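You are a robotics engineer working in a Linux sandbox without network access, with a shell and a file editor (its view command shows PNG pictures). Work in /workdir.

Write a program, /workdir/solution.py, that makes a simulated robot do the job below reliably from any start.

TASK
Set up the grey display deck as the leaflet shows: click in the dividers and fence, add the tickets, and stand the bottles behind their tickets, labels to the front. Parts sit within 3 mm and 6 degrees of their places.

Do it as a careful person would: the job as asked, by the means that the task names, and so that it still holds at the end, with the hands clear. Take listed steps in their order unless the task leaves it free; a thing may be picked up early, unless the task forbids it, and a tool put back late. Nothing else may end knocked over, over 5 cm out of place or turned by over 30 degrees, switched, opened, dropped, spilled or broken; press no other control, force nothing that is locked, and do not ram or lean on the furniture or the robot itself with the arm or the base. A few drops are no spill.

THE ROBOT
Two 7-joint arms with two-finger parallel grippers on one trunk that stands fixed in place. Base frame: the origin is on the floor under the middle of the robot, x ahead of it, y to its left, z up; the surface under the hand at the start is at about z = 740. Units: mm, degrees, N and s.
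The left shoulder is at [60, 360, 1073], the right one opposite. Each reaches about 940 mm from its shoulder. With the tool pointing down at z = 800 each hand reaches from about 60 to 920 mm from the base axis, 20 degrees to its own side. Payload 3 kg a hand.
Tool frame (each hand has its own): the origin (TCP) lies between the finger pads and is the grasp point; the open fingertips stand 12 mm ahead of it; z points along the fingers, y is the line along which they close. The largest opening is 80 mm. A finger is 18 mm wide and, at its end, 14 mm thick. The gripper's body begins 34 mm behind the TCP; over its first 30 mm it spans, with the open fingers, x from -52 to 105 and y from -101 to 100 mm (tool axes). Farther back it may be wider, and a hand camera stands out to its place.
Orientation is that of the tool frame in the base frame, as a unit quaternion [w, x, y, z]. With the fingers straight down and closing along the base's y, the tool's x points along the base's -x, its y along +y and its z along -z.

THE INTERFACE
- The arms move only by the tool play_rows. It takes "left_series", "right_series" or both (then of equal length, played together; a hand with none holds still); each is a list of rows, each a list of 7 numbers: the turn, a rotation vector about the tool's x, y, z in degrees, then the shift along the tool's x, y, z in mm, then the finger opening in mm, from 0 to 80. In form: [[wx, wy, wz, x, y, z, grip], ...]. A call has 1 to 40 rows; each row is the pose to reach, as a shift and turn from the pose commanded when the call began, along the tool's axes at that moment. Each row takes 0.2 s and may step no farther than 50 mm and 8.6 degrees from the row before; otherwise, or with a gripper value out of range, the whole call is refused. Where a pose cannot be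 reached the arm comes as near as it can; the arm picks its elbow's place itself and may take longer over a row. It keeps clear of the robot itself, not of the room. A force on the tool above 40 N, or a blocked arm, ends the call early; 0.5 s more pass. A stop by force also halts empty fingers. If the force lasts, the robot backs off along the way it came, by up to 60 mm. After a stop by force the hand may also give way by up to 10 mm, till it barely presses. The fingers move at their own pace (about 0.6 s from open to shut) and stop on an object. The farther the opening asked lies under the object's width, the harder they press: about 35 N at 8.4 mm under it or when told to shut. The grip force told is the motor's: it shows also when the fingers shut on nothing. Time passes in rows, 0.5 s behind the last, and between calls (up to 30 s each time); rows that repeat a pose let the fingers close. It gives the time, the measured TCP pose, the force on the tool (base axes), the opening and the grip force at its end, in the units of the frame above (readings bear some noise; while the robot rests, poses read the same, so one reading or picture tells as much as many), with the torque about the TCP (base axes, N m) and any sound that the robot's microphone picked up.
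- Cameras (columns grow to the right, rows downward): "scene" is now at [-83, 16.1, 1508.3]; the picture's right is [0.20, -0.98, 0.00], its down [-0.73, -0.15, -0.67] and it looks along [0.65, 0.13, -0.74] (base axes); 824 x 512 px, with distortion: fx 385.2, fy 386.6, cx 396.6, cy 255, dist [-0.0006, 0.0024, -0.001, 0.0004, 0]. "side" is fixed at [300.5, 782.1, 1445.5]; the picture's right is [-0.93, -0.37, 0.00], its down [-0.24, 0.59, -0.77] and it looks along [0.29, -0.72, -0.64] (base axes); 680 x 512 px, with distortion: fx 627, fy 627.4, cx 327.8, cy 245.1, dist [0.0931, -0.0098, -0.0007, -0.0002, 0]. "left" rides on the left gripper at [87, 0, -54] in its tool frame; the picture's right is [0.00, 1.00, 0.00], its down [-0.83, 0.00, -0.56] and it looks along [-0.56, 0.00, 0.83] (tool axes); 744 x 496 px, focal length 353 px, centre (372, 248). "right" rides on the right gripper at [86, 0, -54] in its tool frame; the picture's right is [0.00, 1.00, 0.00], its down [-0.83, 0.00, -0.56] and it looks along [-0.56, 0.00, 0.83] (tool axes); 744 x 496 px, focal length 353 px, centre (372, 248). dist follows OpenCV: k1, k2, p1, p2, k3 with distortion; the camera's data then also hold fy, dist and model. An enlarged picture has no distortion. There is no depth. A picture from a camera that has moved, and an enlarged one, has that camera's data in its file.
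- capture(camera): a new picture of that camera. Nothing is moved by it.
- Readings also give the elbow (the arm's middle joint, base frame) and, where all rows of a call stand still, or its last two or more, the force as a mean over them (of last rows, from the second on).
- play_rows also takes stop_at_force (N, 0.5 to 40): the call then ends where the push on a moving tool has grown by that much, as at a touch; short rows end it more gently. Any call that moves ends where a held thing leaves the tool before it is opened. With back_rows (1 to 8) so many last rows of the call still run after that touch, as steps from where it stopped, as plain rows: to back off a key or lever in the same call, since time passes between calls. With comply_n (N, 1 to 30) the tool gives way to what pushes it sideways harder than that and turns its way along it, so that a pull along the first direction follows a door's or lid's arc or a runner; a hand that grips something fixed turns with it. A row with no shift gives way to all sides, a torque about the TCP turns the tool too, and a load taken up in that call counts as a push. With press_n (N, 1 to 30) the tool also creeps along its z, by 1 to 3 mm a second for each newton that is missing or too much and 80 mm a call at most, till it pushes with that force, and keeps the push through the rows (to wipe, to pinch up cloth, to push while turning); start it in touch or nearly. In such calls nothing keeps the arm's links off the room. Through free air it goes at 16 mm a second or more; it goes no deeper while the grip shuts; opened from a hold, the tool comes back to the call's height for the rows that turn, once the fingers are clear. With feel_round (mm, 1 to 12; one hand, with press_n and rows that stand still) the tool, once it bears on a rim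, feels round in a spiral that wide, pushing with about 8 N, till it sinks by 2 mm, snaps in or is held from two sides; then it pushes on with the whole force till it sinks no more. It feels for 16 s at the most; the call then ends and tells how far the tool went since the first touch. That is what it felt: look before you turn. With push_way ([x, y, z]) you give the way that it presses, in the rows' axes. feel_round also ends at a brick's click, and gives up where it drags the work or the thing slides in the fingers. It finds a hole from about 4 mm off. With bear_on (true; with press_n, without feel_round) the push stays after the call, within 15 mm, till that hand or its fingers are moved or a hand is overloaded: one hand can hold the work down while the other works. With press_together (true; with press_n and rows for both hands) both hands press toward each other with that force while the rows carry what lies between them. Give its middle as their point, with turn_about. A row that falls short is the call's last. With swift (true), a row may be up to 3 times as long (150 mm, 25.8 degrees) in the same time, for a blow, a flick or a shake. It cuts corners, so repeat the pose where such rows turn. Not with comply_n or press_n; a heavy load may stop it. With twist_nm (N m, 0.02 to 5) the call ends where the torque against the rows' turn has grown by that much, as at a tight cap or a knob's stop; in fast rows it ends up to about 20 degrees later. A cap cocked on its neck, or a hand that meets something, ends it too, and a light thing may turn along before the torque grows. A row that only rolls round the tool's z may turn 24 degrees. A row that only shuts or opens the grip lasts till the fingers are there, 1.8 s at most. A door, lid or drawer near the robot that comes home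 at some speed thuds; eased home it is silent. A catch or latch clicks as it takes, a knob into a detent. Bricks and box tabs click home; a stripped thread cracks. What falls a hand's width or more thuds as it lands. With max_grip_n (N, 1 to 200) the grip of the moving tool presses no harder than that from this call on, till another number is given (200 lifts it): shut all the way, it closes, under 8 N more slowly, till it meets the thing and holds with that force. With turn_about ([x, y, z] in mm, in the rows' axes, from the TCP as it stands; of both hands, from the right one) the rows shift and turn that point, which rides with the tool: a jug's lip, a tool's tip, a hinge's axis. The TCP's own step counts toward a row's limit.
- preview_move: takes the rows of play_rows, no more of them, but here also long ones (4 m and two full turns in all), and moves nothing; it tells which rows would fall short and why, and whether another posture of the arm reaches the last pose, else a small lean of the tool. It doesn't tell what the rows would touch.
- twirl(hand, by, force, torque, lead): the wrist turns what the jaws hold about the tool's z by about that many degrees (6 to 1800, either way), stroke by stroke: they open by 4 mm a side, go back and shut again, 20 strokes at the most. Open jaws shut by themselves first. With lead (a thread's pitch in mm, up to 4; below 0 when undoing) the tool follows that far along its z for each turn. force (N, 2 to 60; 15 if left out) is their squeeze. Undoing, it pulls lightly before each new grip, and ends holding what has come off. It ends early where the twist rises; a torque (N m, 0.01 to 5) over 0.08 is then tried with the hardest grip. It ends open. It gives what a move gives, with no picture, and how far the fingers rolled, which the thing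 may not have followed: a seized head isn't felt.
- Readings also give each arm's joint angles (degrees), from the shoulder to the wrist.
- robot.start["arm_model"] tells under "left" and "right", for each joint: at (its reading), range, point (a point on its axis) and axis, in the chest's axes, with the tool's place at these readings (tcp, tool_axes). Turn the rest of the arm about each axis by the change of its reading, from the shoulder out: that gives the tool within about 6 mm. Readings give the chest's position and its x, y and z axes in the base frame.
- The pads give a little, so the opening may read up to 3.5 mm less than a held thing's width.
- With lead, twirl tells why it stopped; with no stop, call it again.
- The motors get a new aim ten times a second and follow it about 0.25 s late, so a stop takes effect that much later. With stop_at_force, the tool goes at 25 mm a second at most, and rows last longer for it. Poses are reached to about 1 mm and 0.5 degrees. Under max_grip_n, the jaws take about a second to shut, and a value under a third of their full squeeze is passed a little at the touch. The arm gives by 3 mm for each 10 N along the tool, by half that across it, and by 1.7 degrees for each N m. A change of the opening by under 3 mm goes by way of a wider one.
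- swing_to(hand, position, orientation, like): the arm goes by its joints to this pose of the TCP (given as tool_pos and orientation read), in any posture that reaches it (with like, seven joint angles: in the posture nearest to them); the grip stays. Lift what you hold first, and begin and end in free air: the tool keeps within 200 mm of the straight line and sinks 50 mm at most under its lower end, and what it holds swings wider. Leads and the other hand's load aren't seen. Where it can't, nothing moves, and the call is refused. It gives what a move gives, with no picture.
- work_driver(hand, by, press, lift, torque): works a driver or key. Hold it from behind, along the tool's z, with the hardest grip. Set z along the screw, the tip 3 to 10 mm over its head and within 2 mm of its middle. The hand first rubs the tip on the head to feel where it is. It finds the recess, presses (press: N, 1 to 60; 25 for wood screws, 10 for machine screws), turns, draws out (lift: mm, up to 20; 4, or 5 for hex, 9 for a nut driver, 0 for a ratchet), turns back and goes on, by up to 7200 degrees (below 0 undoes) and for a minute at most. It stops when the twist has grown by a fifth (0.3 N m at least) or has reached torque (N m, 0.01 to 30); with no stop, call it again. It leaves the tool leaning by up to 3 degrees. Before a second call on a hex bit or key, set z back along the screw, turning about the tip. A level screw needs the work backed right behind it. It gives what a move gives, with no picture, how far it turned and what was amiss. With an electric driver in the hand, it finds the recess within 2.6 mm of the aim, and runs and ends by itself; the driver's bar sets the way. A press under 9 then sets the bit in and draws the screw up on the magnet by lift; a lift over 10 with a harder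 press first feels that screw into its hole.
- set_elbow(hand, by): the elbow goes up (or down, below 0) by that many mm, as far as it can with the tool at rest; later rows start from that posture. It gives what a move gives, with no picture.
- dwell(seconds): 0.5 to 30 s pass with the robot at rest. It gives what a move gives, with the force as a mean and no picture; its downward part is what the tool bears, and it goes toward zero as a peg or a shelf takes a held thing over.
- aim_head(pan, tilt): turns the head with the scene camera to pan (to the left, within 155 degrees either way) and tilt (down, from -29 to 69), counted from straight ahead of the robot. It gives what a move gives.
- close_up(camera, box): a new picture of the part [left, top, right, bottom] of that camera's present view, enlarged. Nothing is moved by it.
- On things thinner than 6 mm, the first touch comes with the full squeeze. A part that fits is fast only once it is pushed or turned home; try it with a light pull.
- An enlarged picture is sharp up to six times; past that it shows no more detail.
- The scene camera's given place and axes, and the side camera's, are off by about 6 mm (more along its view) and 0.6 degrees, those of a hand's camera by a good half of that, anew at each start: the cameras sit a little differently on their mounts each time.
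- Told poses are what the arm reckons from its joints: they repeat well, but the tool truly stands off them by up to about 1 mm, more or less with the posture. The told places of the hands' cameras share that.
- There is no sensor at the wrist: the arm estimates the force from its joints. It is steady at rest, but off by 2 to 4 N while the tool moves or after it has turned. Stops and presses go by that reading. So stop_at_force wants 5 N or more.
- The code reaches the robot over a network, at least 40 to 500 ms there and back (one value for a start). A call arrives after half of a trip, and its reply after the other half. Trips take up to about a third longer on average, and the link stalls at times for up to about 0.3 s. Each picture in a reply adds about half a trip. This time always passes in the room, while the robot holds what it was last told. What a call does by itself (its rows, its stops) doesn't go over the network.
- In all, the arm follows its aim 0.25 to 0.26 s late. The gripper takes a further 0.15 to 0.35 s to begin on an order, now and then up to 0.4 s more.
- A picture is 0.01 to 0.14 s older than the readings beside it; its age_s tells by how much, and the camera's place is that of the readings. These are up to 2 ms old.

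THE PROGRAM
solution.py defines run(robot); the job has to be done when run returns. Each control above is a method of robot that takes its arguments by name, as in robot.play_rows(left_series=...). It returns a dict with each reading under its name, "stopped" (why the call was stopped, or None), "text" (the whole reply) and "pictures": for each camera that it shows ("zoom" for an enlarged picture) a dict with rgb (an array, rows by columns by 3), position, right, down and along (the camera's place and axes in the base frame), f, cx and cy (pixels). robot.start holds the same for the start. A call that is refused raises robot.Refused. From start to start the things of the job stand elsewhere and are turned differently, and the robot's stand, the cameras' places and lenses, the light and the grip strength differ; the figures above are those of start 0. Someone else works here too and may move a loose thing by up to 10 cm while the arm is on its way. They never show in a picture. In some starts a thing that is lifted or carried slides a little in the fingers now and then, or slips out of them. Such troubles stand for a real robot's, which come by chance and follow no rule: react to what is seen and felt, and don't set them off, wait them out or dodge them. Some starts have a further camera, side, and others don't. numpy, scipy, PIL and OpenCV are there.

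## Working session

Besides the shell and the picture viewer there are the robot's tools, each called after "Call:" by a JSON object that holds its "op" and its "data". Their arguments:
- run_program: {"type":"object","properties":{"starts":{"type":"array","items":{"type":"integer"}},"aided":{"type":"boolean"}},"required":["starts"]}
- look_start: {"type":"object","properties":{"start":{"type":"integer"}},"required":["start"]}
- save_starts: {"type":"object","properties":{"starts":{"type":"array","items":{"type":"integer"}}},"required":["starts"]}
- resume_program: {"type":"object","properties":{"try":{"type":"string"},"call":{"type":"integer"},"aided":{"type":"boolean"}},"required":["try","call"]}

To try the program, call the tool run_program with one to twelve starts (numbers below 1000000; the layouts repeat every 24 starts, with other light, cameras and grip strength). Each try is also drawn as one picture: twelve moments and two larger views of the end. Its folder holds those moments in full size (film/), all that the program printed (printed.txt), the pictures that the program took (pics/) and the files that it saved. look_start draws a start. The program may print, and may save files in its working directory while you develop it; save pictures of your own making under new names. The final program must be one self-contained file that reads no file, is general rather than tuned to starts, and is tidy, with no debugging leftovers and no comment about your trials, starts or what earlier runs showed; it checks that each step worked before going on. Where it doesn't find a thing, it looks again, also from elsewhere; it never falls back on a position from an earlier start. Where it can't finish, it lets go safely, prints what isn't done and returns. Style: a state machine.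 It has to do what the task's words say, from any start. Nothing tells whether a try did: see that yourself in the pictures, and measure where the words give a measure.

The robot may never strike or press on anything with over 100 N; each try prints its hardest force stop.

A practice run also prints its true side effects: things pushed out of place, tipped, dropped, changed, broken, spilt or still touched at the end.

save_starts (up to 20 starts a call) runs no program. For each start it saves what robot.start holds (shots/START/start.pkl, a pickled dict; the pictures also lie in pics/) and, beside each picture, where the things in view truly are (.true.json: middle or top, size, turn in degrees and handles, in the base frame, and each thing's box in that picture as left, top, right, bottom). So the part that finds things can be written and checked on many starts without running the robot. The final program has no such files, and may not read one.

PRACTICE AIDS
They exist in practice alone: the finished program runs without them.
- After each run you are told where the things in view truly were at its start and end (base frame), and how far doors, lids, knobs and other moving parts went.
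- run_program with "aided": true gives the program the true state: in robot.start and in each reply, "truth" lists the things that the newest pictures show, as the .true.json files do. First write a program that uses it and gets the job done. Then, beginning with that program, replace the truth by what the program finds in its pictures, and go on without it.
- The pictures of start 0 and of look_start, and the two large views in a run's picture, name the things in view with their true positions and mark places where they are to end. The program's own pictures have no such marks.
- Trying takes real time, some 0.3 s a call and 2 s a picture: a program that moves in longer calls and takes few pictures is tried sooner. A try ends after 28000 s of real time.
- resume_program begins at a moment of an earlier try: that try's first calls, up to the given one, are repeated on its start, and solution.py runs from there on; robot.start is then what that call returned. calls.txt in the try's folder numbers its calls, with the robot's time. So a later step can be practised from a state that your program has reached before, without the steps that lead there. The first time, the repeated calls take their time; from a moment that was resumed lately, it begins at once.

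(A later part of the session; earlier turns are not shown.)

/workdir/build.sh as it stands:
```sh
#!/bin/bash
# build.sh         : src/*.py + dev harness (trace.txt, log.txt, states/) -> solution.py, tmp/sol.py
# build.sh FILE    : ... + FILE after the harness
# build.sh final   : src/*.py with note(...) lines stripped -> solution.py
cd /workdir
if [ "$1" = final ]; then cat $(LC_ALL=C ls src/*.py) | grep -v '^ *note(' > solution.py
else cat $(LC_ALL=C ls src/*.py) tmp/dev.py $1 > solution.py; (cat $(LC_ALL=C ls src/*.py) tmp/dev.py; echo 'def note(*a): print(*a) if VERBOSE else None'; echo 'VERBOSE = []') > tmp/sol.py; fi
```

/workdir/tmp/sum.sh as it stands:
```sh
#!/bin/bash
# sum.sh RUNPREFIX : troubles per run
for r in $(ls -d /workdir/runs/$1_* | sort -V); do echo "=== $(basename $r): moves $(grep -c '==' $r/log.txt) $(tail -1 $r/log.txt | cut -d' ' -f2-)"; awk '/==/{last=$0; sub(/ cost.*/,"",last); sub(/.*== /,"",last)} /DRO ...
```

Call:
{"op": "run_program", "data": {"starts": [222,200,219,229,230,231]}}

```text
start 222: the program ran to its end; ended at 957 s after 513 calls; force stops 0; side effects: none; picture: runs/033_start222/film.png
truly, at the start (base frame, mm): pine price ticket middle [565.0, 93.0, 759.0], turned -117.0 degrees; small pine disinfectant bottle middle [681.0, 293.0, 762.0], turned -89.0 degrees; small pine disinfectant bottle middle [683.0, 446.0, 763.0], turned -89.0 degrees; whitener price ticket middle [563.0, -5.0, 759.0], turned -81.0 degrees; small fabric whitener bottle middle [675.0, 364.0, 762.0], turned -91.0 degrees; small fabric whitener bottle middle [564.0, -147.0, 762.0], turned -179.0 degrees; rose price ticket middle [514.0, 100.0, 759.0], turned -66.0 degrees; small rose floor cleaner bottle middle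 [825.0, 419.0, 763.0], turned -172.0 degrees; small rose floor cleaner bottle middle [807.0, 286.0, 811.0], turned 45.0 degrees; lane divider middle [732.0, -61.0, 769.0], turned -91.0 degrees; lane divider middle [779.0, -123.0, 769.0], turned -73.0 degrees; front fence middle [841.0, -201.0, 756.0], turned 12.0 degrees; offer peg middle [610.0, 608.0, 752.0], turned 90.0 degrees
truly, at the end (base frame, mm): pine price ticket middle [651.0, 171.0, 769.0], turned -90.0 degrees; small pine disinfectant bottle middle [722.0, 172.0, 829.0], turned -89.0 degrees; small pine disinfectant bottle middle [780.0, 172.0, 829.0], turned -89.0 degrees; whitener price ticket middle [651.0, 100.0, 769.0], turned -90.0 degrees; small fabric whitener bottle middle [722.0, 101.0, 829.0], turned -89.0 degrees; small fabric whitener bottle middle [778.0, 101.0, 829.0], turned -89.0 degrees; rose price ticket middle [651.0, 29.0, 769.0], turned -90.0 degrees; small rose floor cleaner bottle middle [722.0, 30.0, 829.0], turned -89.0 degrees; small rose floor cleaner bottle middle [778.0, 31.0, 829.0], turned -90.0 degrees; lane divider middle [754.0, 136.0, 779.0], turned -90.0 degrees; lane divider middle [754.0, 65.0, 779.0], turned -90.0 degrees; front fence middle [680.0, 100.0, 766.0], turned 90.0 degrees; offer peg middle [610.0, 608.0, 752.0], turned 90.0 degrees
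The display is set up.

start 200: the program ran to its end; ended at 990 s after 563 calls; force stops 0; side effects: none; picture: runs/033_start200/film.png
truly, at the start (base frame, mm): pine price ticket middle [592.0, 86.0, 759.0], turned -67.0 degrees; small pine disinfectant bottle middle [668.0, 234.0, 762.0], turned -86.0 degrees; small pine disinfectant bottle middle [656.0, 413.0, 763.0], turned -105.0 degrees; whitener price ticket middle [583.0, -68.0, 759.0], turned -74.0 degrees; small fabric whitener bottle middle [676.0, 314.0, 762.0], turned -91.0 degrees; small fabric whitener bottle middle [490.0, -64.0, 762.0], turned 148.0 degrees; rose price ticket middle [617.0, 157.0, 759.0], turned 125.0 degrees; small rose floor cleaner bottle middle [807.0, 385.0, 763.0], turned 170.0 degrees; small rose floor cleaner bottle middle [801.0, 226.0, 811.0], turned 49.0 degrees; lane divider middle [696.0, -109.0, 769.0], turned -111.0 degrees; lane divider middle [778.0, -161.0, 769.0], turned -88.0 degrees; front fence middle [763.0, -224.0, 756.0], turned 9.0 degrees; thumb nut middle [730.0, 493.0, 747.0], turned 90.0 degrees; offer peg middle [610.0, 558.0, 752.0], turned 90.0 degrees; offer peg middle [670.0, 558.0, 752.0], turned 90.0 degrees
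truly, at the end (base frame, mm): pine price ticket middle [651.0, 121.0, 769.0], turned -90.0 degrees; small pine disinfectant bottle middle [781.0, 122.0, 829.0], turned -89.0 degrees; small pine disinfectant bottle middle [722.0, 121.0, 829.0], turned -90.0 degrees; whitener price ticket middle [651.0, 51.0, 769.0], turned -90.0 degrees; small fabric whitener bottle middle [780.0, 51.0, 829.0], turned -89.0 degrees; small fabric whitener bottle middle [723.0, 50.0, 829.0], turned -89.0 degrees; rose price ticket middle [651.0, -20.0, 769.0], turned -90.0 degrees; small rose floor cleaner bottle middle [721.0, -20.0, 829.0], turned -89.0 degrees; small rose floor cleaner bottle middle [779.0, -22.0, 829.0], turned -90.0 degrees; lane divider middle [754.0, 15.0, 779.0], turned -90.0 degrees; lane divider middle [754.0, 86.0, 779.0], turned -90.0 degrees; front fence middle [680.0, 50.0, 766.0], turned 90.0 degrees; offer peg middle [610.0, 558.0, 752.0], turned 90.0 degrees; drink mix name block middle [610.0, 645.0, 756.0], turned -85.0 degrees
The display is set up.

start 219: the program ran to its end; ended at 915 s after 519 calls; force stops 0; side effects: none; picture: runs/033_start219/film.png
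truly, at the start (base frame, mm): pine price ticket middle [559.0, 139.0, 759.0], turned -152.0 degrees; small pine disinfectant bottle middle [627.0, 322.0, 762.0], turned -92.0 degrees; small pine disinfectant bottle middle [608.0, 525.0, 763.0], turned -83.0 degrees; whitener price ticket middle [582.0, 55.0, 759.0], turned -80.0 degrees; small fabric whitener bottle middle [648.0, 416.0, 762.0], turned -86.0 degrees; small fabric whitener bottle middle [601.0, -64.0, 762.0], turned -179.0 degrees; rose price ticket middle [598.0, 207.0, 759.0], turned -93.0 degrees; small rose floor cleaner bottle middle [874.0, 481.0, 763.0], turned -173.0 degrees; small rose floor cleaner bottle middle [779.0, 392.0, 811.0], turned 165.0 degrees; lane divider middle [718.0, -14.0, 769.0], turned -95.0 degrees; lane divider middle [726.0, -66.0, 769.0], turned -101.0 degrees; front fence middle [843.0, -148.0, 756.0], turned 24.0 degrees
truly, at the end (base frame, mm): pine price ticket middle [651.0, 221.0, 769.0], turned -90.0 degrees; small pine disinfectant bottle middle [779.0, 221.0, 829.0], turned -88.0 degrees; small pine disinfectant bottle middle [722.0, 222.0, 829.0], turned -89.0 degrees; whitener price ticket middle [651.0, 150.0, 769.0], turned -90.0 degrees; small fabric whitener bottle middle [723.0, 151.0, 829.0], turned -90.0 degrees; small fabric whitener bottle middle [780.0, 151.0, 829.0], turned -88.0 degrees; rose price ticket middle [651.0, 79.0, 769.0], turned -90.0 degrees; small rose floor cleaner bottle middle [722.0, 80.0, 829.0], turned -90.0 degrees; small rose floor cleaner bottle middle [778.0, 80.0, 829.0], turned -90.0 degrees; lane divider middle [754.0, 186.0, 779.0], turned -90.0 degrees; lane divider middle [754.0, 115.0, 779.0], turned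 -90.0 degrees; front fence middle [680.0, 150.0, 766.0], turned 90.0 degrees; offer peg middle [610.0, 658.0, 752.0], turned 90.0 degrees
The display is set up.

start 229: the program ran to its end; ended at 1040 s after 532 calls; force stops 0; side effects: none; picture: runs/033_start229/film.png
truly, at the start (base frame, mm): pine price ticket middle [569.0, 82.0, 759.0], turned -77.0 degrees; small pine disinfectant bottle middle [681.0, 193.0, 762.0], turned -89.0 degrees; small pine disinfectant bottle middle [669.0, 380.0, 763.0], turned -87.0 degrees; whitener price ticket middle [545.0, -46.0, 759.0], turned 26.0 degrees; small fabric whitener bottle middle [670.0, 276.0, 762.0], turned -95.0 degrees; small fabric whitener bottle middle [487.0, -166.0, 762.0], turned 156.0 degrees; rose price ticket middle [535.0, 13.0, 759.0], turned 75.0 degrees; small rose floor cleaner bottle middle [820.0, 309.0, 763.0], turned 174.0 degrees; small rose floor cleaner bottle middle [805.0, 185.0, 811.0], turned 40.0 degrees; lane divider middle [760.0, -157.0, 769.0], turned -92.0 degrees; lane divider middle [620.0, -193.0, 769.0], turned -119.0 degrees; front fence middle [728.0, -267.0, 756.0], turned 3.0 degrees
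truly, at the end (base frame, mm): pine price ticket middle [651.0, 71.0, 769.0], turned -90.0 degrees; small pine disinfectant bottle middle [779.0, 71.0, 829.0], turned -89.0 degrees; small pine disinfectant bottle middle [720.0, 71.0, 829.0], turned -89.0 degrees; whitener price ticket middle [651.0, 0.0, 769.0], turned -90.0 degrees; small fabric whitener bottle middle [779.0, -1.0, 829.0], turned -91.0 degrees; small fabric whitener bottle middle [722.0, 1.0, 829.0], turned -91.0 degrees; rose price ticket middle [651.0, -71.0, 769.0], turned -90.0 degrees; small rose floor cleaner bottle middle [722.0, -70.0, 829.0], turned -91.0 degrees; small rose floor cleaner bottle middle [779.0, -70.0, 829.0], turned -92.0 degrees; lane divider middle [755.0, -35.0, 779.0], turned -90.0 degrees; lane divider middle [754.0, 36.0, 779.0], turned -90.0 degrees; front fence middle [680.0, 0.0, 766.0], turned 90.0 degrees; offer peg middle [610.0, 508.0, 752.0], turned 90.0 degrees; drink mix name block middle [610.0, 595.0, 756.0], turned -85.0 degrees
The display is set up.

start 230: the program ran to its end; ended at 1063 s after 511 calls; force stops 0; side effects: none; picture: runs/033_start230/film.png
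truly, at the start (base frame, mm): pine price ticket middle [591.0, 60.0, 759.0], turned 35.0 degrees; small pine disinfectant bottle middle [726.0, 231.0, 762.0], turned -88.0 degrees; small pine disinfectant bottle middle [739.0, 422.0, 763.0], turned -84.0 degrees; whitener price ticket middle [630.0, 111.0, 759.0], turned -164.0 degrees; small fabric whitener bottle middle [639.0, 331.0, 762.0], turned -92.0 degrees; small fabric whitener bottle middle [611.0, -175.0, 762.0], turned -171.0 degrees; rose price ticket middle [636.0, 152.0, 759.0], turned -172.0 degrees; small rose floor cleaner bottle middle [885.0, 386.0, 763.0], turned 172.0 degrees; small rose floor cleaner bottle middle [851.0, 249.0, 811.0], turned 41.0 degrees; lane divider middle [805.0, -114.0, 769.0], turned -85.0 degrees; lane divider middle [805.0, -183.0, 769.0], turned -106.0 degrees; front fence middle [853.0, -264.0, 756.0], turned -22.0 degrees
truly, at the end (base frame, mm): pine price ticket middle [701.0, 121.0, 769.0], turned -90.0 degrees; small pine disinfectant bottle middle [773.0, 121.0, 829.0], turned -91.0 degrees; small pine disinfectant bottle middle [829.0, 122.0, 829.0], turned -90.0 degrees; whitener price ticket middle [701.0, 50.0, 769.0], turned -90.0 degrees; small fabric whitener bottle middle [829.0, 50.0, 829.0], turned -90.0 degrees; small fabric whitener bottle middle [773.0, 51.0, 829.0], turned -90.0 degrees; rose price ticket middle [701.0, -21.0, 769.0], turned -90.0 degrees; small rose floor cleaner bottle middle [773.0, -21.0, 829.0], turned -89.0 degrees; small rose floor cleaner bottle middle [829.0, -20.0, 829.0], turned -91.0 degrees; lane divider middle [804.0, 15.0, 779.0], turned -90.0 degrees; lane divider middle [804.0, 86.0, 779.0], turned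 -90.0 degrees; front fence middle [730.0, 50.0, 766.0], turned 90.0 degrees
The display is set up.

start 231: the program ran to its end; ended at 957 s after 508 calls; force stops 0; side effects: none; picture: runs/033_start231/film.png
truly, at the start (base frame, mm): pine price ticket middle [554.0, 47.0, 759.0], turned -71.0 degrees; small pine disinfectant bottle middle [614.0, 240.0, 762.0], turned -94.0 degrees; small pine disinfectant bottle middle [548.0, 412.0, 763.0], turned -107.0 degrees; whitener price ticket middle [559.0, -102.0, 759.0], turned -101.0 degrees; small fabric whitener bottle middle [626.0, 313.0, 762.0], turned -91.0 degrees; small fabric whitener bottle middle [461.0, -56.0, 762.0], turned 149.0 degrees; rose price ticket middle [516.0, 90.0, 759.0], turned -89.0 degrees; small rose floor cleaner bottle middle [805.0, 368.0, 763.0], turned -174.0 degrees; small rose floor cleaner bottle middle [755.0, 235.0, 811.0], turned 40.0 degrees; lane divider middle [691.0, -123.0, 769.0], turned -111.0 degrees; lane divider middle [722.0, -189.0, 769.0], turned -95.0 degrees; front fence middle [762.0, -253.0, 756.0], turned -19.0 degrees; thumb nut middle [680.0, 493.0, 747.0], turned 90.0 degrees; shelf display leaflet middle [913.0, 58.0, 873.0], turned -92.0 degrees; offer peg middle [620.0, 558.0, 752.0], turned 90.0 degrees; thumb nut middle [710.0, 555.0, 747.0], turned 90.0 degrees
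truly, at the end (base frame, mm): pine price ticket middle [601.0, 121.0, 769.0], turned -90.0 degrees; small pine disinfectant bottle middle [729.0, 121.0, 829.0], turned -90.0 degrees; small pine disinfectant bottle middle [672.0, 121.0, 829.0], turned -89.0 degrees; whitener price ticket middle [601.0, 50.0, 769.0], turned -90.0 degrees; small fabric whitener bottle middle [729.0, 50.0, 829.0], turned -89.0 degrees; small fabric whitener bottle middle [673.0, 50.0, 829.0], turned -90.0 degrees; rose price ticket middle [601.0, -20.0, 769.0], turned -90.0 degrees; small rose floor cleaner bottle middle [672.0, -21.0, 829.0], turned -90.0 degrees; small rose floor cleaner bottle middle [729.0, -20.0, 829.0], turned -91.0 degrees; lane divider middle [705.0, 15.0, 779.0], turned -90.0 degrees; lane divider middle [705.0, 85.0, 779.0], turned -90.0 degrees; front fence middle [630.0, 50.0, 766.0], turned 90.0 degrees; offer peg middle [560.0, 558.0, 752.0], turned 90.0 degrees; drink mix name block middle [560.0, 645.0, 756.0], turned -85.0 degrees; offer peg middle [620.0, 558.0, 752.0], turned 90.0 degrees
The display is set up.
```

```bash
cd /workdir && tmp/sum.sh 033
```

```text
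=== 033_start200: moves 18 990s END real 858 s cpu 161 s
   43 98s DROP label belief turned
   223 431s hover: the label is not to be seen   <the back rose bottle left>
   227 435s hover: the label is not to be seen   <the back rose bottle left>
=== 033_start219: moves 18 914s END real 821 s cpu 162 s
   45 97s DROP label belief turned
   328 591s hover: the label is not to be seen   <the back rose bottle left>
   332 595s hover: the label is not to be seen   <the back rose bottle left>
=== 033_start222: moves 18 957s END real 844 s cpu 188 s
   43 98s DROP label belief turned
   223 443s hover: the label is not to be seen   <the back rose bottle left>
   227 447s hover: the label is not to be seen   <the back rose bottle left>
=== 033_start229: moves 18 1040s END real 877 s cpu 159 s
   43 105s DROP label belief turned
   217 462s hover: the label is not to be seen   <the back rose bottle left>
   221 466s hover: the label is not to be seen   <the back rose bottle left>
=== 033_start230: moves 19 1063s END real 879 s cpu 158 s
   43 110s DROP label belief turned
   223 483s hover: the label is not to be seen   <the back rose bottle left>
   227 488s hover: the label is not to be seen   <the back rose bottle left>
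=== 033_start231: moves 19 956s END real 819 s cpu 168 s
   44 99s DROP label belief turned
   219 425s hover: the label is not to be seen   <the back rose bottle left>
   223 429s hover: the label is not to be seen   <the back rose bottle left>
   289 569s approach: the whitener bottle is not where it was   <the back whitener bottle right>
```

```bash
cd /workdir && ./build.sh && mkdir -p bak/11 && cp src/*.py bak/11/
```

```text
(no output)
```

Call:
{"op": "run_program", "data": {"starts": [232,233,234,235,236,237]}}

```text
start 232: the program ran to its end; ended at 886 s after 480 calls; force stops 0; side effects: none; picture: runs/034_start232/film.png
truly, at the start (base frame, mm): pine price ticket middle [519.0, 59.0, 759.0], turned 6.0 degrees; small pine disinfectant bottle middle [602.0, 233.0, 762.0], turned -97.0 degrees; small pine disinfectant bottle middle [602.0, 417.0, 763.0], turned -91.0 degrees; whitener price ticket middle [557.0, 5.0, 759.0], turned -106.0 degrees; small fabric whitener bottle middle [626.0, 327.0, 762.0], turned -93.0 degrees; small fabric whitener bottle middle [453.0, -67.0, 762.0], turned 157.0 degrees; rose price ticket middle [525.0, 148.0, 759.0], turned -106.0 degrees; small rose floor cleaner bottle middle [865.0, 360.0, 763.0], turned -164.0 degrees; small rose floor cleaner bottle middle [751.0, 244.0, 811.0], turned 55.0 degrees; lane divider middle [605.0, -109.0, 769.0], turned -113.0 degrees; lane divider middle [717.0, -202.0, 769.0], turned -85.0 degrees; front fence middle [654.0, -252.0, 756.0], turned 7.0 degrees; thumb nut middle [680.0, 493.0, 747.0], turned 90.0 degrees; offer peg middle [620.0, 558.0, 752.0], turned 90.0 degrees; offer peg middle [560.0, 558.0, 752.0], turned 90.0 degrees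; thumb nut middle [710.0, 555.0, 747.0], turned 90.0 degrees
truly, at the end (base frame, mm): pine price ticket middle [601.0, 121.0, 769.0], turned -90.0 degrees; small pine disinfectant bottle middle [730.0, 121.0, 829.0], turned -90.0 degrees; small pine disinfectant bottle middle [674.0, 121.0, 829.0], turned -90.0 degrees; whitener price ticket middle [601.0, 50.0, 769.0], turned -90.0 degrees; small fabric whitener bottle middle [729.0, 50.0, 829.0], turned -89.0 degrees; small fabric whitener bottle middle [672.0, 50.0, 829.0], turned -90.0 degrees; rose price ticket middle [601.0, -20.0, 769.0], turned -90.0 degrees; small rose floor cleaner bottle middle [672.0, -21.0, 829.0], turned -89.0 degrees; small rose floor cleaner bottle middle [729.0, -19.0, 829.0], turned -89.0 degrees; lane divider middle [704.0, 86.0, 779.0], turned -90.0 degrees; lane divider middle [704.0, 15.0, 779.0], turned -90.0 degrees; front fence middle [630.0, 50.0, 766.0], turned 90.0 degrees; offer peg middle [560.0, 558.0, 752.0], turned 90.0 degrees; drink mix name block middle [560.0, 645.0, 756.0], turned -85.0 degrees; offer peg middle [620.0, 558.0, 752.0], turned 90.0 degrees
The display is set up.

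start 233: the program ran to its end; ended at 767 s after 468 calls; force stops 0; side effects: none; picture: runs/034_start233/film.png
truly, at the start (base frame, mm): pine price ticket middle [529.0, 88.0, 759.0], turned -103.0 degrees; small pine disinfectant bottle middle [587.0, 281.0, 762.0], turned -91.0 degrees; small pine disinfectant bottle middle [525.0, 448.0, 763.0], turned -92.0 degrees; whitener price ticket middle [481.0, 142.0, 759.0], turned -59.0 degrees; small fabric whitener bottle middle [625.0, 364.0, 762.0], turned -91.0 degrees; small fabric whitener bottle middle [457.0, -29.0, 762.0], turned -178.0 degrees; rose price ticket middle [530.0, 182.0, 759.0], turned -112.0 degrees; small rose floor cleaner bottle middle [768.0, 426.0, 763.0], turned 175.0 degrees; small rose floor cleaner bottle middle [730.0, 282.0, 811.0], turned -68.0 degrees; lane divider middle [634.0, -39.0, 769.0], turned -89.0 degrees; lane divider middle [594.0, -156.0, 769.0], turned -90.0 degrees; front fence middle [784.0, -169.0, 756.0], turned -3.0 degrees; offer peg middle [560.0, 608.0, 752.0], turned 90.0 degrees; thumb nut middle [680.0, 543.0, 747.0], turned 90.0 degrees; offer peg middle [620.0, 608.0, 752.0], turned 90.0 degrees; shelf display leaflet middle [892.0, 106.0, 873.0], turned -88.0 degrees
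truly, at the end (base frame, mm): pine price ticket middle [601.0, 171.0, 769.0], turned -90.0 degrees; small pine disinfectant bottle middle [729.0, 170.0, 829.0], turned -89.0 degrees; small pine disinfectant bottle middle [672.0, 171.0, 829.0], turned -89.0 degrees; whitener price ticket middle [601.0, 101.0, 769.0], turned -90.0 degrees; small fabric whitener bottle middle [728.0, 101.0, 829.0], turned -89.0 degrees; small fabric whitener bottle middle [672.0, 100.0, 829.0], turned -89.0 degrees; rose price ticket middle [601.0, 30.0, 769.0], turned -90.0 degrees; small rose floor cleaner bottle middle [670.0, 30.0, 829.0], turned -90.0 degrees; small rose floor cleaner bottle middle [730.0, 30.0, 829.0], turned -91.0 degrees; lane divider middle [704.0, 136.0, 779.0], turned -90.0 degrees; lane divider middle [704.0, 65.0, 779.0], turned -90.0 degrees; front fence middle [630.0, 100.0, 766.0], turned 90.0 degrees; offer peg middle [560.0, 608.0, 752.0], turned 90.0 degrees; drink mix name block middle [560.0, 695.0, 756.0], turned -85.0 degrees; offer peg middle [620.0, 608.0, 752.0], turned 90.0 degrees
The display is set up.

start 234: the program ran to its end; ended at 766 s after 472 calls; force stops 0; side effects: none; picture: runs/034_start234/film.png
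truly, at the start (base frame, mm): pine price ticket middle [560.0, 27.0, 759.0], turned -175.0 degrees; small pine disinfectant bottle middle [620.0, 231.0, 762.0], turned -90.0 degrees; small pine disinfectant bottle middle [647.0, 421.0, 763.0], turned -82.0 degrees; whitener price ticket middle [490.0, 29.0, 759.0], turned -83.0 degrees; small fabric whitener bottle middle [617.0, 319.0, 762.0], turned -88.0 degrees; small fabric whitener bottle middle [537.0, -202.0, 762.0], turned 154.0 degrees; rose price ticket middle [518.0, 141.0, 759.0], turned -106.0 degrees; small rose floor cleaner bottle middle [820.0, 366.0, 763.0], turned -172.0 degrees; small rose floor cleaner bottle middle [755.0, 235.0, 811.0], turned 40.0 degrees; lane divider middle [691.0, -137.0, 769.0], turned -91.0 degrees; lane divider middle [675.0, -197.0, 769.0], turned -85.0 degrees; front fence middle [770.0, -244.0, 756.0], turned 5.0 degrees; thumb nut middle [680.0, 493.0, 747.0], turned 90.0 degrees; shelf display leaflet middle [921.0, 25.0, 873.0], turned -93.0 degrees
truly, at the end (base frame, mm): pine price ticket middle [601.0, 121.0, 769.0], turned -90.0 degrees; small pine disinfectant bottle middle [671.0, 121.0, 829.0], turned -90.0 degrees; small pine disinfectant bottle middle [729.0, 121.0, 829.0], turned -88.0 degrees; whitener price ticket middle [601.0, 50.0, 769.0], turned -90.0 degrees; small fabric whitener bottle middle [729.0, 51.0, 829.0], turned -89.0 degrees; small fabric whitener bottle middle [672.0, 50.0, 829.0], turned -91.0 degrees; rose price ticket middle [601.0, -20.0, 769.0], turned -90.0 degrees; small rose floor cleaner bottle middle [671.0, -20.0, 829.0], turned -89.0 degrees; small rose floor cleaner bottle middle [730.0, -21.0, 829.0], turned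 -91.0 degrees; lane divider middle [705.0, 85.0, 779.0], turned -90.0 degrees; lane divider middle [705.0, 15.0, 779.0], turned -90.0 degrees; front fence middle [630.0, 50.0, 766.0], turned 90.0 degrees; offer peg middle [560.0, 558.0, 752.0], turned 90.0 degrees; drink mix name block middle [560.0, 645.0, 756.0], turned -85.0 degrees; offer peg middle [620.0, 558.0, 752.0], turned 90.0 degrees
The display is set up.

start 235: the program ran to its end; ended at 789 s after 450 calls; force stops 0; side effects: none; picture: runs/034_start235/film.png
truly, at the start (base frame, mm): pine price ticket middle [523.0, 128.0, 759.0], turned -46.0 degrees; small pine disinfectant bottle middle [631.0, 342.0, 762.0], turned -89.0 degrees; small pine disinfectant bottle middle [644.0, 516.0, 763.0], turned -83.0 degrees; whitener price ticket middle [512.0, 45.0, 759.0], turned -123.0 degrees; small fabric whitener bottle middle [556.0, 415.0, 762.0], turned -91.0 degrees; small fabric whitener bottle middle [518.0, -95.0, 762.0], turned 177.0 degrees; rose price ticket middle [515.0, 311.0, 759.0], turned 59.0 degrees; small rose floor cleaner bottle middle [788.0, 465.0, 763.0], turned -180.0 degrees; small rose floor cleaner bottle middle [755.0, 335.0, 811.0], turned 40.0 degrees; lane divider middle [664.0, -38.0, 769.0], turned -90.0 degrees; lane divider middle [758.0, -98.0, 769.0], turned -102.0 degrees; front fence middle [701.0, -172.0, 756.0], turned -10.0 degrees
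truly, at the end (base frame, mm): pine price ticket middle [601.0, 220.0, 769.0], turned -90.0 degrees; small pine disinfectant bottle middle [672.0, 221.0, 829.0], turned -89.0 degrees; small pine disinfectant bottle middle [729.0, 220.0, 829.0], turned -90.0 degrees; whitener price ticket middle [601.0, 150.0, 769.0], turned -90.0 degrees; small fabric whitener bottle middle [672.0, 151.0, 829.0], turned -89.0 degrees; small fabric whitener bottle middle [730.0, 150.0, 829.0], turned -90.0 degrees; rose price ticket middle [601.0, 79.0, 769.0], turned -90.0 degrees; small rose floor cleaner bottle middle [673.0, 79.0, 829.0], turned -89.0 degrees; small rose floor cleaner bottle middle [730.0, 79.0, 829.0], turned -91.0 degrees; lane divider middle [705.0, 185.0, 779.0], turned -90.0 degrees; lane divider middle [705.0, 115.0, 779.0], turned -90.0 degrees; front fence middle [630.0, 150.0, 766.0], turned 90.0 degrees; offer peg middle [560.0, 658.0, 752.0], turned 90.0 degrees; offer peg middle [620.0, 658.0, 752.0], turned 90.0 degrees
The display is set up.

start 236: the program ran to its end; ended at 973 s after 531 calls; force stops 0; side effects: none; picture: runs/034_start236/film.png
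truly, at the start (base frame, mm): pine price ticket middle [507.0, 148.0, 759.0], turned -104.0 degrees; small pine disinfectant bottle middle [634.0, 280.0, 762.0], turned -91.0 degrees; small pine disinfectant bottle middle [565.0, 454.0, 763.0], turned -83.0 degrees; whitener price ticket middle [499.0, 81.0, 759.0], turned 8.0 degrees; small fabric whitener bottle middle [626.0, 363.0, 762.0], turned -91.0 degrees; small fabric whitener bottle middle [531.0, -101.0, 762.0], turned -178.0 degrees; rose price ticket middle [508.0, 226.0, 759.0], turned 3.0 degrees; small rose floor cleaner bottle middle [850.0, 425.0, 763.0], turned 168.0 degrees; small rose floor cleaner bottle middle [756.0, 304.0, 811.0], turned 34.0 degrees; lane divider middle [670.0, -64.0, 769.0], turned -110.0 degrees; lane divider middle [709.0, -128.0, 769.0], turned -76.0 degrees; front fence middle [715.0, -225.0, 756.0], turned 11.0 degrees; offer peg middle [560.0, 608.0, 752.0], turned 90.0 degrees; thumb nut middle [680.0, 543.0, 747.0], turned 90.0 degrees; offer peg middle [620.0, 608.0, 752.0], turned 90.0 degrees
truly, at the end (base frame, mm): pine price ticket middle [601.0, 171.0, 769.0], turned -90.0 degrees; small pine disinfectant bottle middle [729.0, 170.0, 829.0], turned -91.0 degrees; small pine disinfectant bottle middle [673.0, 171.0, 829.0], turned -89.0 degrees; whitener price ticket middle [601.0, 100.0, 769.0], turned -90.0 degrees; small fabric whitener bottle middle [671.0, 101.0, 829.0], turned -90.0 degrees; small fabric whitener bottle middle [728.0, 100.0, 829.0], turned -90.0 degrees; rose price ticket middle [601.0, 30.0, 769.0], turned -90.0 degrees; small rose floor cleaner bottle middle [672.0, 30.0, 829.0], turned -90.0 degrees; small rose floor cleaner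 bottle middle [729.0, 29.0, 829.0], turned -90.0 degrees; lane divider middle [705.0, 135.0, 779.0], turned -90.0 degrees; lane divider middle [705.0, 65.0, 779.0], turned -90.0 degrees; front fence middle [630.0, 100.0, 766.0], turned 90.0 degrees; offer peg middle [560.0, 608.0, 752.0], turned 90.0 degrees; drink mix name block middle [560.0, 695.0, 756.0], turned -85.0 degrees; offer peg middle [620.0, 608.0, 752.0], turned 90.0 degrees
The display is set up.

start 237: the program ran to its end; ended at 865 s after 461 calls; force stops 0; side effects: none; picture: runs/034_start237/film.png
truly, at the start (base frame, mm): pine price ticket middle [557.0, 115.0, 759.0], turned -36.0 degrees; small pine disinfectant bottle middle [612.0, 264.0, 762.0], turned -87.0 degrees; small pine disinfectant bottle middle [623.0, 471.0, 763.0], turned -91.0 degrees; whitener price ticket middle [509.0, 41.0, 759.0], turned 127.0 degrees; small fabric whitener bottle middle [632.0, 358.0, 762.0], turned -97.0 degrees; small fabric whitener bottle middle [494.0, -129.0, 762.0], turned 171.0 degrees; rose price ticket middle [516.0, 192.0, 759.0], turned -92.0 degrees; small rose floor cleaner bottle middle [870.0, 410.0, 763.0], turned -179.0 degrees; small rose floor cleaner bottle middle [750.0, 269.0, 811.0], turned 50.0 degrees; lane divider middle [634.0, -84.0, 769.0], turned -86.0 degrees; lane divider middle [719.0, -124.0, 769.0], turned -84.0 degrees; front fence middle [681.0, -223.0, 756.0], turned 31.0 degrees; thumb nut middle [680.0, 543.0, 747.0], turned 90.0 degrees; offer peg middle [560.0, 608.0, 752.0], turned 90.0 degrees; offer peg middle [620.0, 608.0, 752.0], turned 90.0 degrees; shelf display leaflet middle [906.0, 93.0, 873.0], turned -91.0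 degrees
truly, at the end (base frame, mm): pine price ticket middle [601.0, 171.0, 769.0], turned -90.0 degrees; small pine disinfectant bottle middle [728.0, 171.0, 829.0], turned -91.0 degrees; small pine disinfectant bottle middle [672.0, 171.0, 829.0], turned -90.0 degrees; whitener price ticket middle [601.0, 101.0, 769.0], turned -90.0 degrees; small fabric whitener bottle middle [729.0, 101.0, 829.0], turned -90.0 degrees; small fabric whitener bottle middle [672.0, 99.0, 829.0], turned -90.0 degrees; rose price ticket middle [601.0, 30.0, 769.0], turned -90.0 degrees; small rose floor cleaner bottle middle [673.0, 30.0, 829.0], turned -90.0 degrees; small rose floor cleaner bottle middle [729.0, 30.0, 829.0], turned -90.0 degrees; lane divider middle [704.0, 65.0, 779.0], turned -90.0 degrees; lane divider middle [704.0, 136.0, 779.0], turned -90.0 degrees; front fence middle [630.0, 100.0, 766.0], turned 90.0 degrees; offer peg middle [560.0, 608.0, 752.0], turned 90.0 degrees; drink mix name block middle [560.0, 695.0, 756.0], turned -85.0 degrees; offer peg middle [620.0, 608.0, 752.0], turned 90.0 degrees
The display is set up.
```

```bash
cd /workdir && tmp/sum.sh 034
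```

```text
=== 034_start232: moves 18 886s END real 744 s cpu 147 s
=== 034_start233: moves 17 767s END real 677 s cpu 143 s
=== 034_start234: moves 17 766s END real 682 s cpu 128 s
=== 034_start235: moves 17 788s END real 680 s cpu 137 s
=== 034_start236: moves 19 972s END real 808 s cpu 158 s
   108 229s take: the fence slipped out of the fingers   <the fence right>
=== 034_start237: moves 18 865s END real 738 s cpu 146 s
```

Call:
{"op": "run_program", "data": {"starts": [238,239,240,241,242,245]}}

```text
start 238: the program ran to its end; ended at 911 s after 517 calls; force stops 0; side effects: none; picture: runs/035_start238/film.png
truly, at the start (base frame, mm): pine price ticket middle [516.0, 57.0, 759.0], turned -81.0 degrees; small pine disinfectant bottle middle [573.0, 177.0, 762.0], turned -81.0 degrees; small pine disinfectant bottle middle [613.0, 363.0, 763.0], turned -73.0 degrees; whitener price ticket middle [550.0, -129.0, 759.0], turned -107.0 degrees; small fabric whitener bottle middle [626.0, 263.0, 762.0], turned -91.0 degrees; small fabric whitener bottle middle [474.0, -150.0, 762.0], turned 179.0 degrees; rose price ticket middle [551.0, 82.0, 759.0], turned -91.0 degrees; small rose floor cleaner bottle middle [783.0, 311.0, 763.0], turned 177.0 degrees; small rose floor cleaner bottle middle [755.0, 185.0, 811.0], turned 40.0 degrees; lane divider middle [641.0, -166.0, 769.0], turned -108.0 degrees; lane divider middle [675.0, -223.0, 769.0], turned -93.0 degrees; front fence middle [792.0, -308.0, 756.0], turned -33.0 degrees; thumb nut middle [680.0, 443.0, 747.0], turned 90.0 degrees; offer peg middle [560.0, 508.0, 752.0], turned 90.0 degrees; offer peg middle [620.0, 508.0, 752.0], turned 90.0 degrees; thumb nut middle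 [710.0, 505.0, 747.0], turned 90.0 degrees
truly, at the end (base frame, mm): pine price ticket middle [601.0, 71.0, 769.0], turned -90.0 degrees; small pine disinfectant bottle middle [730.0, 71.0, 829.0], turned -90.0 degrees; small pine disinfectant bottle middle [671.0, 70.0, 829.0], turned -92.0 degrees; whitener price ticket middle [601.0, 0.0, 769.0], turned -90.0 degrees; small fabric whitener bottle middle [730.0, -1.0, 829.0], turned -89.0 degrees; small fabric whitener bottle middle [673.0, 0.0, 829.0], turned -91.0 degrees; rose price ticket middle [601.0, -70.0, 769.0], turned -90.0 degrees; small rose floor cleaner bottle middle [671.0, -70.0, 829.0], turned -89.0 degrees; small rose floor cleaner bottle middle [730.0, -70.0, 829.0], turned -90.0 degrees; lane divider middle [705.0, -35.0, 779.0], turned -90.0 degrees; lane divider middle [705.0, 35.0, 779.0], turned -90.0 degrees; front fence middle [630.0, 0.0, 766.0], turned 90.0 degrees; offer peg middle [560.0, 508.0, 752.0], turned 90.0 degrees; drink mix name block middle [560.0, 595.0, 756.0], turned -85.0 degrees; offer peg middle [620.0, 508.0, 752.0], turned 90.0 degrees; pine name block middle [632.0, 595.0, 756.0], turned -88.0 degrees
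The display is set up.

start 239: the program ran to its end; ended at 834 s after 503 calls; force stops 0; side effects: none; picture: runs/035_start239/film.png
truly, at the start (base frame, mm): pine price ticket middle [509.0, 34.0, 759.0], turned -113.0 degrees; small pine disinfectant bottle middle [526.0, 219.0, 762.0], turned -89.0 degrees; small pine disinfectant bottle middle [540.0, 419.0, 763.0], turned -75.0 degrees; whitener price ticket middle [538.0, -61.0, 759.0], turned -91.0 degrees; small fabric whitener bottle middle [614.0, 312.0, 762.0], turned -96.0 degrees; small fabric whitener bottle middle [517.0, -178.0, 762.0], turned 178.0 degrees; rose price ticket middle [519.0, 104.0, 759.0], turned -108.0 degrees; small rose floor cleaner bottle middle [746.0, 362.0, 763.0], turned 169.0 degrees; small rose floor cleaner bottle middle [746.0, 234.0, 811.0], turned 40.0 degrees; lane divider middle [638.0, -108.0, 769.0], turned -72.0 degrees; lane divider middle [619.0, -192.0, 769.0], turned -56.0 degrees; front fence middle [736.0, -262.0, 756.0], turned -5.0 degrees; shelf display leaflet middle [913.0, 63.0, 873.0], turned -88.0 degrees; thumb nut middle [680.0, 493.0, 747.0], turned 90.0 degrees
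truly, at the end (base frame, mm): pine price ticket middle [601.0, 121.0, 769.0], turned -90.0 degrees; small pine disinfectant bottle middle [728.0, 121.0, 829.0], turned -91.0 degrees; small pine disinfectant bottle middle [673.0, 122.0, 829.0], turned -90.0 degrees; whitener price ticket middle [601.0, 50.0, 769.0], turned -90.0 degrees; small fabric whitener bottle middle [672.0, 50.0, 829.0], turned -90.0 degrees; small fabric whitener bottle middle [729.0, 51.0, 829.0], turned -90.0 degrees; rose price ticket middle [601.0, -20.0, 769.0], turned -90.0 degrees; small rose floor cleaner bottle middle [672.0, -21.0, 829.0], turned -90.0 degrees; small rose floor cleaner bottle middle [729.0, -21.0, 829.0], turned -91.0 degrees; lane divider middle [705.0, 15.0, 779.0], turned -90.0 degrees; lane divider middle [705.0, 85.0, 779.0], turned -90.0 degrees; front fence middle [630.0, 50.0, 766.0], turned 90.0 degrees; offer peg middle [560.0, 558.0, 752.0], turned 90.0 degrees; drink mix name block middle [560.0, 645.0, 756.0], turned -85.0 degrees; offer peg middle [620.0, 558.0, 752.0], turned 90.0 degrees
The display is set up.

start 240: the program ran to its end; ended at 868 s after 451 calls; force stops 0; side effects: none; picture: runs/035_start240/film.png
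truly, at the start (base frame, mm): pine price ticket middle [504.0, 95.0, 759.0], turned -77.0 degrees; small pine disinfectant bottle middle [597.0, 241.0, 762.0], turned -91.0 degrees; small pine disinfectant bottle middle [623.0, 402.0, 763.0], turned -92.0 degrees; whitener price ticket middle [520.0, -68.0, 759.0], turned 35.0 degrees; small fabric whitener bottle middle [626.0, 313.0, 762.0], turned -91.0 degrees; small fabric whitener bottle middle [438.0, -46.0, 762.0], turned -173.0 degrees; rose price ticket middle [564.0, 151.0, 759.0], turned -97.0 degrees; small rose floor cleaner bottle middle [795.0, 378.0, 763.0], turned -175.0 degrees; small rose floor cleaner bottle middle [755.0, 235.0, 811.0], turned 40.0 degrees; lane divider middle [719.0, -121.0, 769.0], turned -105.0 degrees; lane divider middle [705.0, -177.0, 769.0], turned -78.0 degrees; front fence middle [588.0, -245.0, 756.0], turned -9.0 degrees; thumb nut middle [680.0, 493.0, 747.0], turned 90.0 degrees; shelf display leaflet middle [914.0, 57.0, 873.0], turned -87.0 degrees
truly, at the end (base frame, mm): pine price ticket middle [601.0, 121.0, 769.0], turned -90.0 degrees; small pine disinfectant bottle middle [673.0, 122.0, 829.0], turned -90.0 degrees; small pine disinfectant bottle middle [728.0, 120.0, 829.0], turned -88.0 degrees; whitener price ticket middle [601.0, 50.0, 769.0], turned -90.0 degrees; small fabric whitener bottle middle [673.0, 50.0, 829.0], turned -90.0 degrees; small fabric whitener bottle middle [729.0, 50.0, 829.0], turned -90.0 degrees; rose price ticket middle [601.0, -20.0, 769.0], turned -90.0 degrees; small rose floor cleaner bottle middle [673.0, -21.0, 829.0], turned -90.0 degrees; small rose floor cleaner bottle middle [730.0, -21.0, 829.0], turned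 -90.0 degrees; lane divider middle [705.0, 15.0, 779.0], turned -90.0 degrees; lane divider middle [705.0, 85.0, 779.0], turned -90.0 degrees; front fence middle [630.0, 50.0, 766.0], turned 90.0 degrees; offer peg middle [560.0, 558.0, 752.0], turned 90.0 degrees; drink mix name block middle [560.0, 645.0, 756.0], turned -85.0 degrees; offer peg middle [620.0, 558.0, 752.0], turned 90.0 degrees
The display is set up.

start 241: the program ran to its end; ended at 948 s after 492 calls; force stops 0; side effects: none; picture: runs/035_start241/film.png
truly, at the start (base frame, mm): pine price ticket middle [540.0, -15.0, 759.0], turned 112.0 degrees; small pine disinfectant bottle middle [597.0, 176.0, 762.0], turned -84.0 degrees; small pine disinfectant bottle middle [627.0, 366.0, 763.0], turned -87.0 degrees; whitener price ticket middle [483.0, -55.0, 759.0], turned -76.0 degrees; small fabric whitener bottle middle [580.0, 267.0, 762.0], turned -91.0 degrees; small fabric whitener bottle middle [470.0, -180.0, 762.0], turned -178.0 degrees; rose price ticket middle [547.0, 72.0, 759.0], turned -86.0 degrees; small rose floor cleaner bottle middle [787.0, 315.0, 763.0], turned -168.0 degrees; small rose floor cleaner bottle middle [748.0, 186.0, 811.0], turned 40.0 degrees; lane divider middle [734.0, -181.0, 769.0], turned -95.0 degrees; lane divider middle [594.0, -195.0, 769.0], turned -61.0 degrees; front fence middle [721.0, -306.0, 756.0], turned -1.0 degrees; shelf display leaflet middle [914.0, 5.0, 873.0], turned -91.0 degrees; thumb nut middle [680.0, 443.0, 747.0], turned 90.0 degrees
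truly, at the end (base frame, mm): pine price ticket middle [601.0, 71.0, 769.0], turned -90.0 degrees; small pine disinfectant bottle middle [729.0, 71.0, 829.0], turned -89.0 degrees; small pine disinfectant bottle middle [673.0, 71.0, 829.0], turned -91.0 degrees; whitener price ticket middle [601.0, 0.0, 769.0], turned -90.0 degrees; small fabric whitener bottle middle [729.0, 0.0, 829.0], turned -89.0 degrees; small fabric whitener bottle middle [671.0, 0.0, 829.0], turned -90.0 degrees; rose price ticket middle [601.0, -70.0, 769.0], turned -90.0 degrees; small rose floor cleaner bottle middle [670.0, -70.0, 829.0], turned -90.0 degrees; small rose floor cleaner bottle middle [728.0, -71.0, 829.0], turned -91.0 degrees; lane divider middle [704.0, 36.0, 779.0], turned -90.0 degrees; lane divider middle [705.0, -35.0, 779.0], turned -90.0 degrees; front fence middle [630.0, 0.0, 766.0], turned 90.0 degrees; offer peg middle [560.0, 508.0, 752.0], turned 90.0 degrees; drink mix name block middle [560.0, 595.0, 756.0], turned -85.0 degrees; offer peg middle [620.0, 508.0, 752.0], turned 90.0 degrees; pine name block middle [632.0, 595.0, 756.0], turned -88.0 degrees
The display is set up.

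start 242: the program ran to its end; ended at 936 s after 494 calls; force stops 0; side effects: none; picture: runs/035_start242/film.png
truly, at the start (base frame, mm): pine price ticket middle [577.0, 126.0, 759.0], turned -168.0 degrees; small pine disinfectant bottle middle [665.0, 260.0, 762.0], turned -92.0 degrees; small pine disinfectant bottle middle [682.0, 465.0, 763.0], turned -85.0 degrees; whitener price ticket middle [648.0, -86.0, 759.0], turned -130.0 degrees; small fabric whitener bottle middle [681.0, 376.0, 762.0], turned -89.0 degrees; small fabric whitener bottle middle [571.0, -118.0, 762.0], turned -177.0 degrees; rose price ticket middle [598.0, 180.0, 759.0], turned -91.0 degrees; small rose floor cleaner bottle middle [889.0, 434.0, 763.0], turned 149.0 degrees; small rose floor cleaner bottle middle [795.0, 291.0, 811.0], turned 45.0 degrees; lane divider middle [742.0, -66.0, 769.0], turned -110.0 degrees; lane divider middle [769.0, -120.0, 769.0], turned -87.0 degrees; front fence middle [753.0, -216.0, 756.0], turned -27.0 degrees; thumb nut middle [730.0, 543.0, 747.0], turned 90.0 degrees
truly, at the end (base frame, mm): pine price ticket middle [651.0, 171.0, 769.0], turned -90.0 degrees; small pine disinfectant bottle middle [778.0, 170.0, 829.0], turned -90.0 degrees; small pine disinfectant bottle middle [723.0, 171.0, 829.0], turned -89.0 degrees; whitener price ticket middle [651.0, 100.0, 769.0], turned -90.0 degrees; small fabric whitener bottle middle [778.0, 100.0, 829.0], turned -89.0 degrees; small fabric whitener bottle middle [722.0, 101.0, 829.0], turned -89.0 degrees; rose price ticket middle [651.0, 29.0, 769.0], turned -90.0 degrees; small rose floor cleaner bottle middle [722.0, 29.0, 829.0], turned -90.0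 degrees; small rose floor cleaner bottle middle [778.0, 30.0, 829.0], turned -90.0 degrees; lane divider middle [755.0, 135.0, 779.0], turned -90.0 degrees; lane divider middle [755.0, 65.0, 779.0], turned -90.0 degrees; front fence middle [680.0, 100.0, 766.0], turned 90.0 degrees; offer peg middle [610.0, 608.0, 752.0], turned 90.0 degrees
The display is set up.

start 245: the program ran to its end; ended at 993 s after 505 calls; force stops 0; side effects: none; picture: runs/035_start245/film.png
truly, at the start (base frame, mm): pine price ticket middle [572.0, 95.0, 759.0], turned -37.0 degrees; small pine disinfectant bottle middle [634.0, 285.0, 762.0], turned -92.0 degrees; small pine disinfectant bottle middle [696.0, 470.0, 763.0], turned -81.0 degrees; whitener price ticket middle [656.0, -85.0, 759.0], turned -77.0 degrees; small fabric whitener bottle middle [675.0, 364.0, 762.0], turned -91.0 degrees; small fabric whitener bottle middle [557.0, -141.0, 762.0], turned 158.0 degrees; rose price ticket middle [569.0, 176.0, 759.0], turned 20.0 degrees; small rose floor cleaner bottle middle [897.0, 426.0, 763.0], turned -159.0 degrees; small rose floor cleaner bottle middle [802.0, 294.0, 811.0], turned 41.0 degrees; lane divider middle [768.0, -68.0, 769.0], turned -79.0 degrees; lane divider middle [752.0, -118.0, 769.0], turned -88.0 degrees; front fence middle [828.0, -199.0, 756.0], turned -7.0 degrees
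truly, at the end (base frame, mm): pine price ticket middle [651.0, 171.0, 769.0], turned -90.0 degrees; small pine disinfectant bottle middle [723.0, 171.0, 829.0], turned -91.0 degrees; small pine disinfectant bottle middle [780.0, 171.0, 829.0], turned -89.0 degrees; whitener price ticket middle [651.0, 100.0, 769.0], turned -90.0 degrees; small fabric whitener bottle middle [777.0, 100.0, 829.0], turned -89.0 degrees; small fabric whitener bottle middle [722.0, 101.0, 829.0], turned -89.0 degrees; rose price ticket middle [651.0, 29.0, 769.0], turned -90.0 degrees; small rose floor cleaner bottle middle [721.0, 30.0, 829.0], turned -90.0 degrees; small rose floor cleaner bottle middle [779.0, 29.0, 829.0], turned -90.0 degrees; lane divider middle [754.0, 65.0, 779.0], turned -90.0 degrees; lane divider middle [754.0, 136.0, 779.0], turned -90.0 degrees; front fence middle [680.0, 100.0, 766.0], turned 90.0 degrees; offer peg middle [610.0, 608.0, 752.0], turned 90.0 degrees
The display is set up.
```

```bash
cd /workdir && tmp/sum.sh 035
```

```text
=== 035_start238: moves 18 911s END real 854 s cpu 149 s
   254 486s approach: the pine bottle is not where it was   <the back pine bottle left>
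=== 035_start239: moves 18 834s END real 790 s cpu 150 s
   128 243s show: the right arm was stopped: stopped in row 12 (right hand): the held thing left the tool; the commanded pose is now   <the rose ticket right>
=== 035_start240: moves 17 868s END real 816 s cpu 155 s
=== 035_start241: moves 17 948s END real 860 s cpu 144 s
=== 035_start242: moves 17 936s END real 836 s cpu 133 s
=== 035_start245: moves 18 993s END real 888 s cpu 157 s
```

```bash
cd /workdir && ls && cat build.sh && ./build.sh final && python3 -m py_compile solution.py && grep -n "note\|TRUE\|DESCRIBE\|traceback\|six()\|open(" solution.py; wc solution.py; python3 tmp/lint.py
```

```text
__pycache__
bak
build.sh
pics
runs
shots
solution.py
src
start0
tmp
#!/bin/bash
# build.sh         : src/*.py + dev harness (trace.txt, log.txt, states/) -> solution.py, tmp/sol.py
# build.sh FILE    : ... + FILE after the harness
# build.sh final   : src/*.py with note(...) lines stripped -> solution.py
cd /workdir
if [ "$1" = final ]; then cat $(LC_ALL=C ls src/*.py) | grep -v '^ *note(' > solution.py
else cat $(LC_ALL=C ls src/*.py) tmp/dev.py $1 > solution.py; (cat $(LC_ALL=C ls src/*.py) tmp/dev.py; echo 'def note(*a): print(*a) if VERBOSE else None'; echo 'VERBOSE = []') > tmp/sol.py; fi
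  2602  15648 131603 solution.py
unused def __matmul__
unused local edges {'eye'}
unused def __call__
attrs never read set()
2602 lines
```

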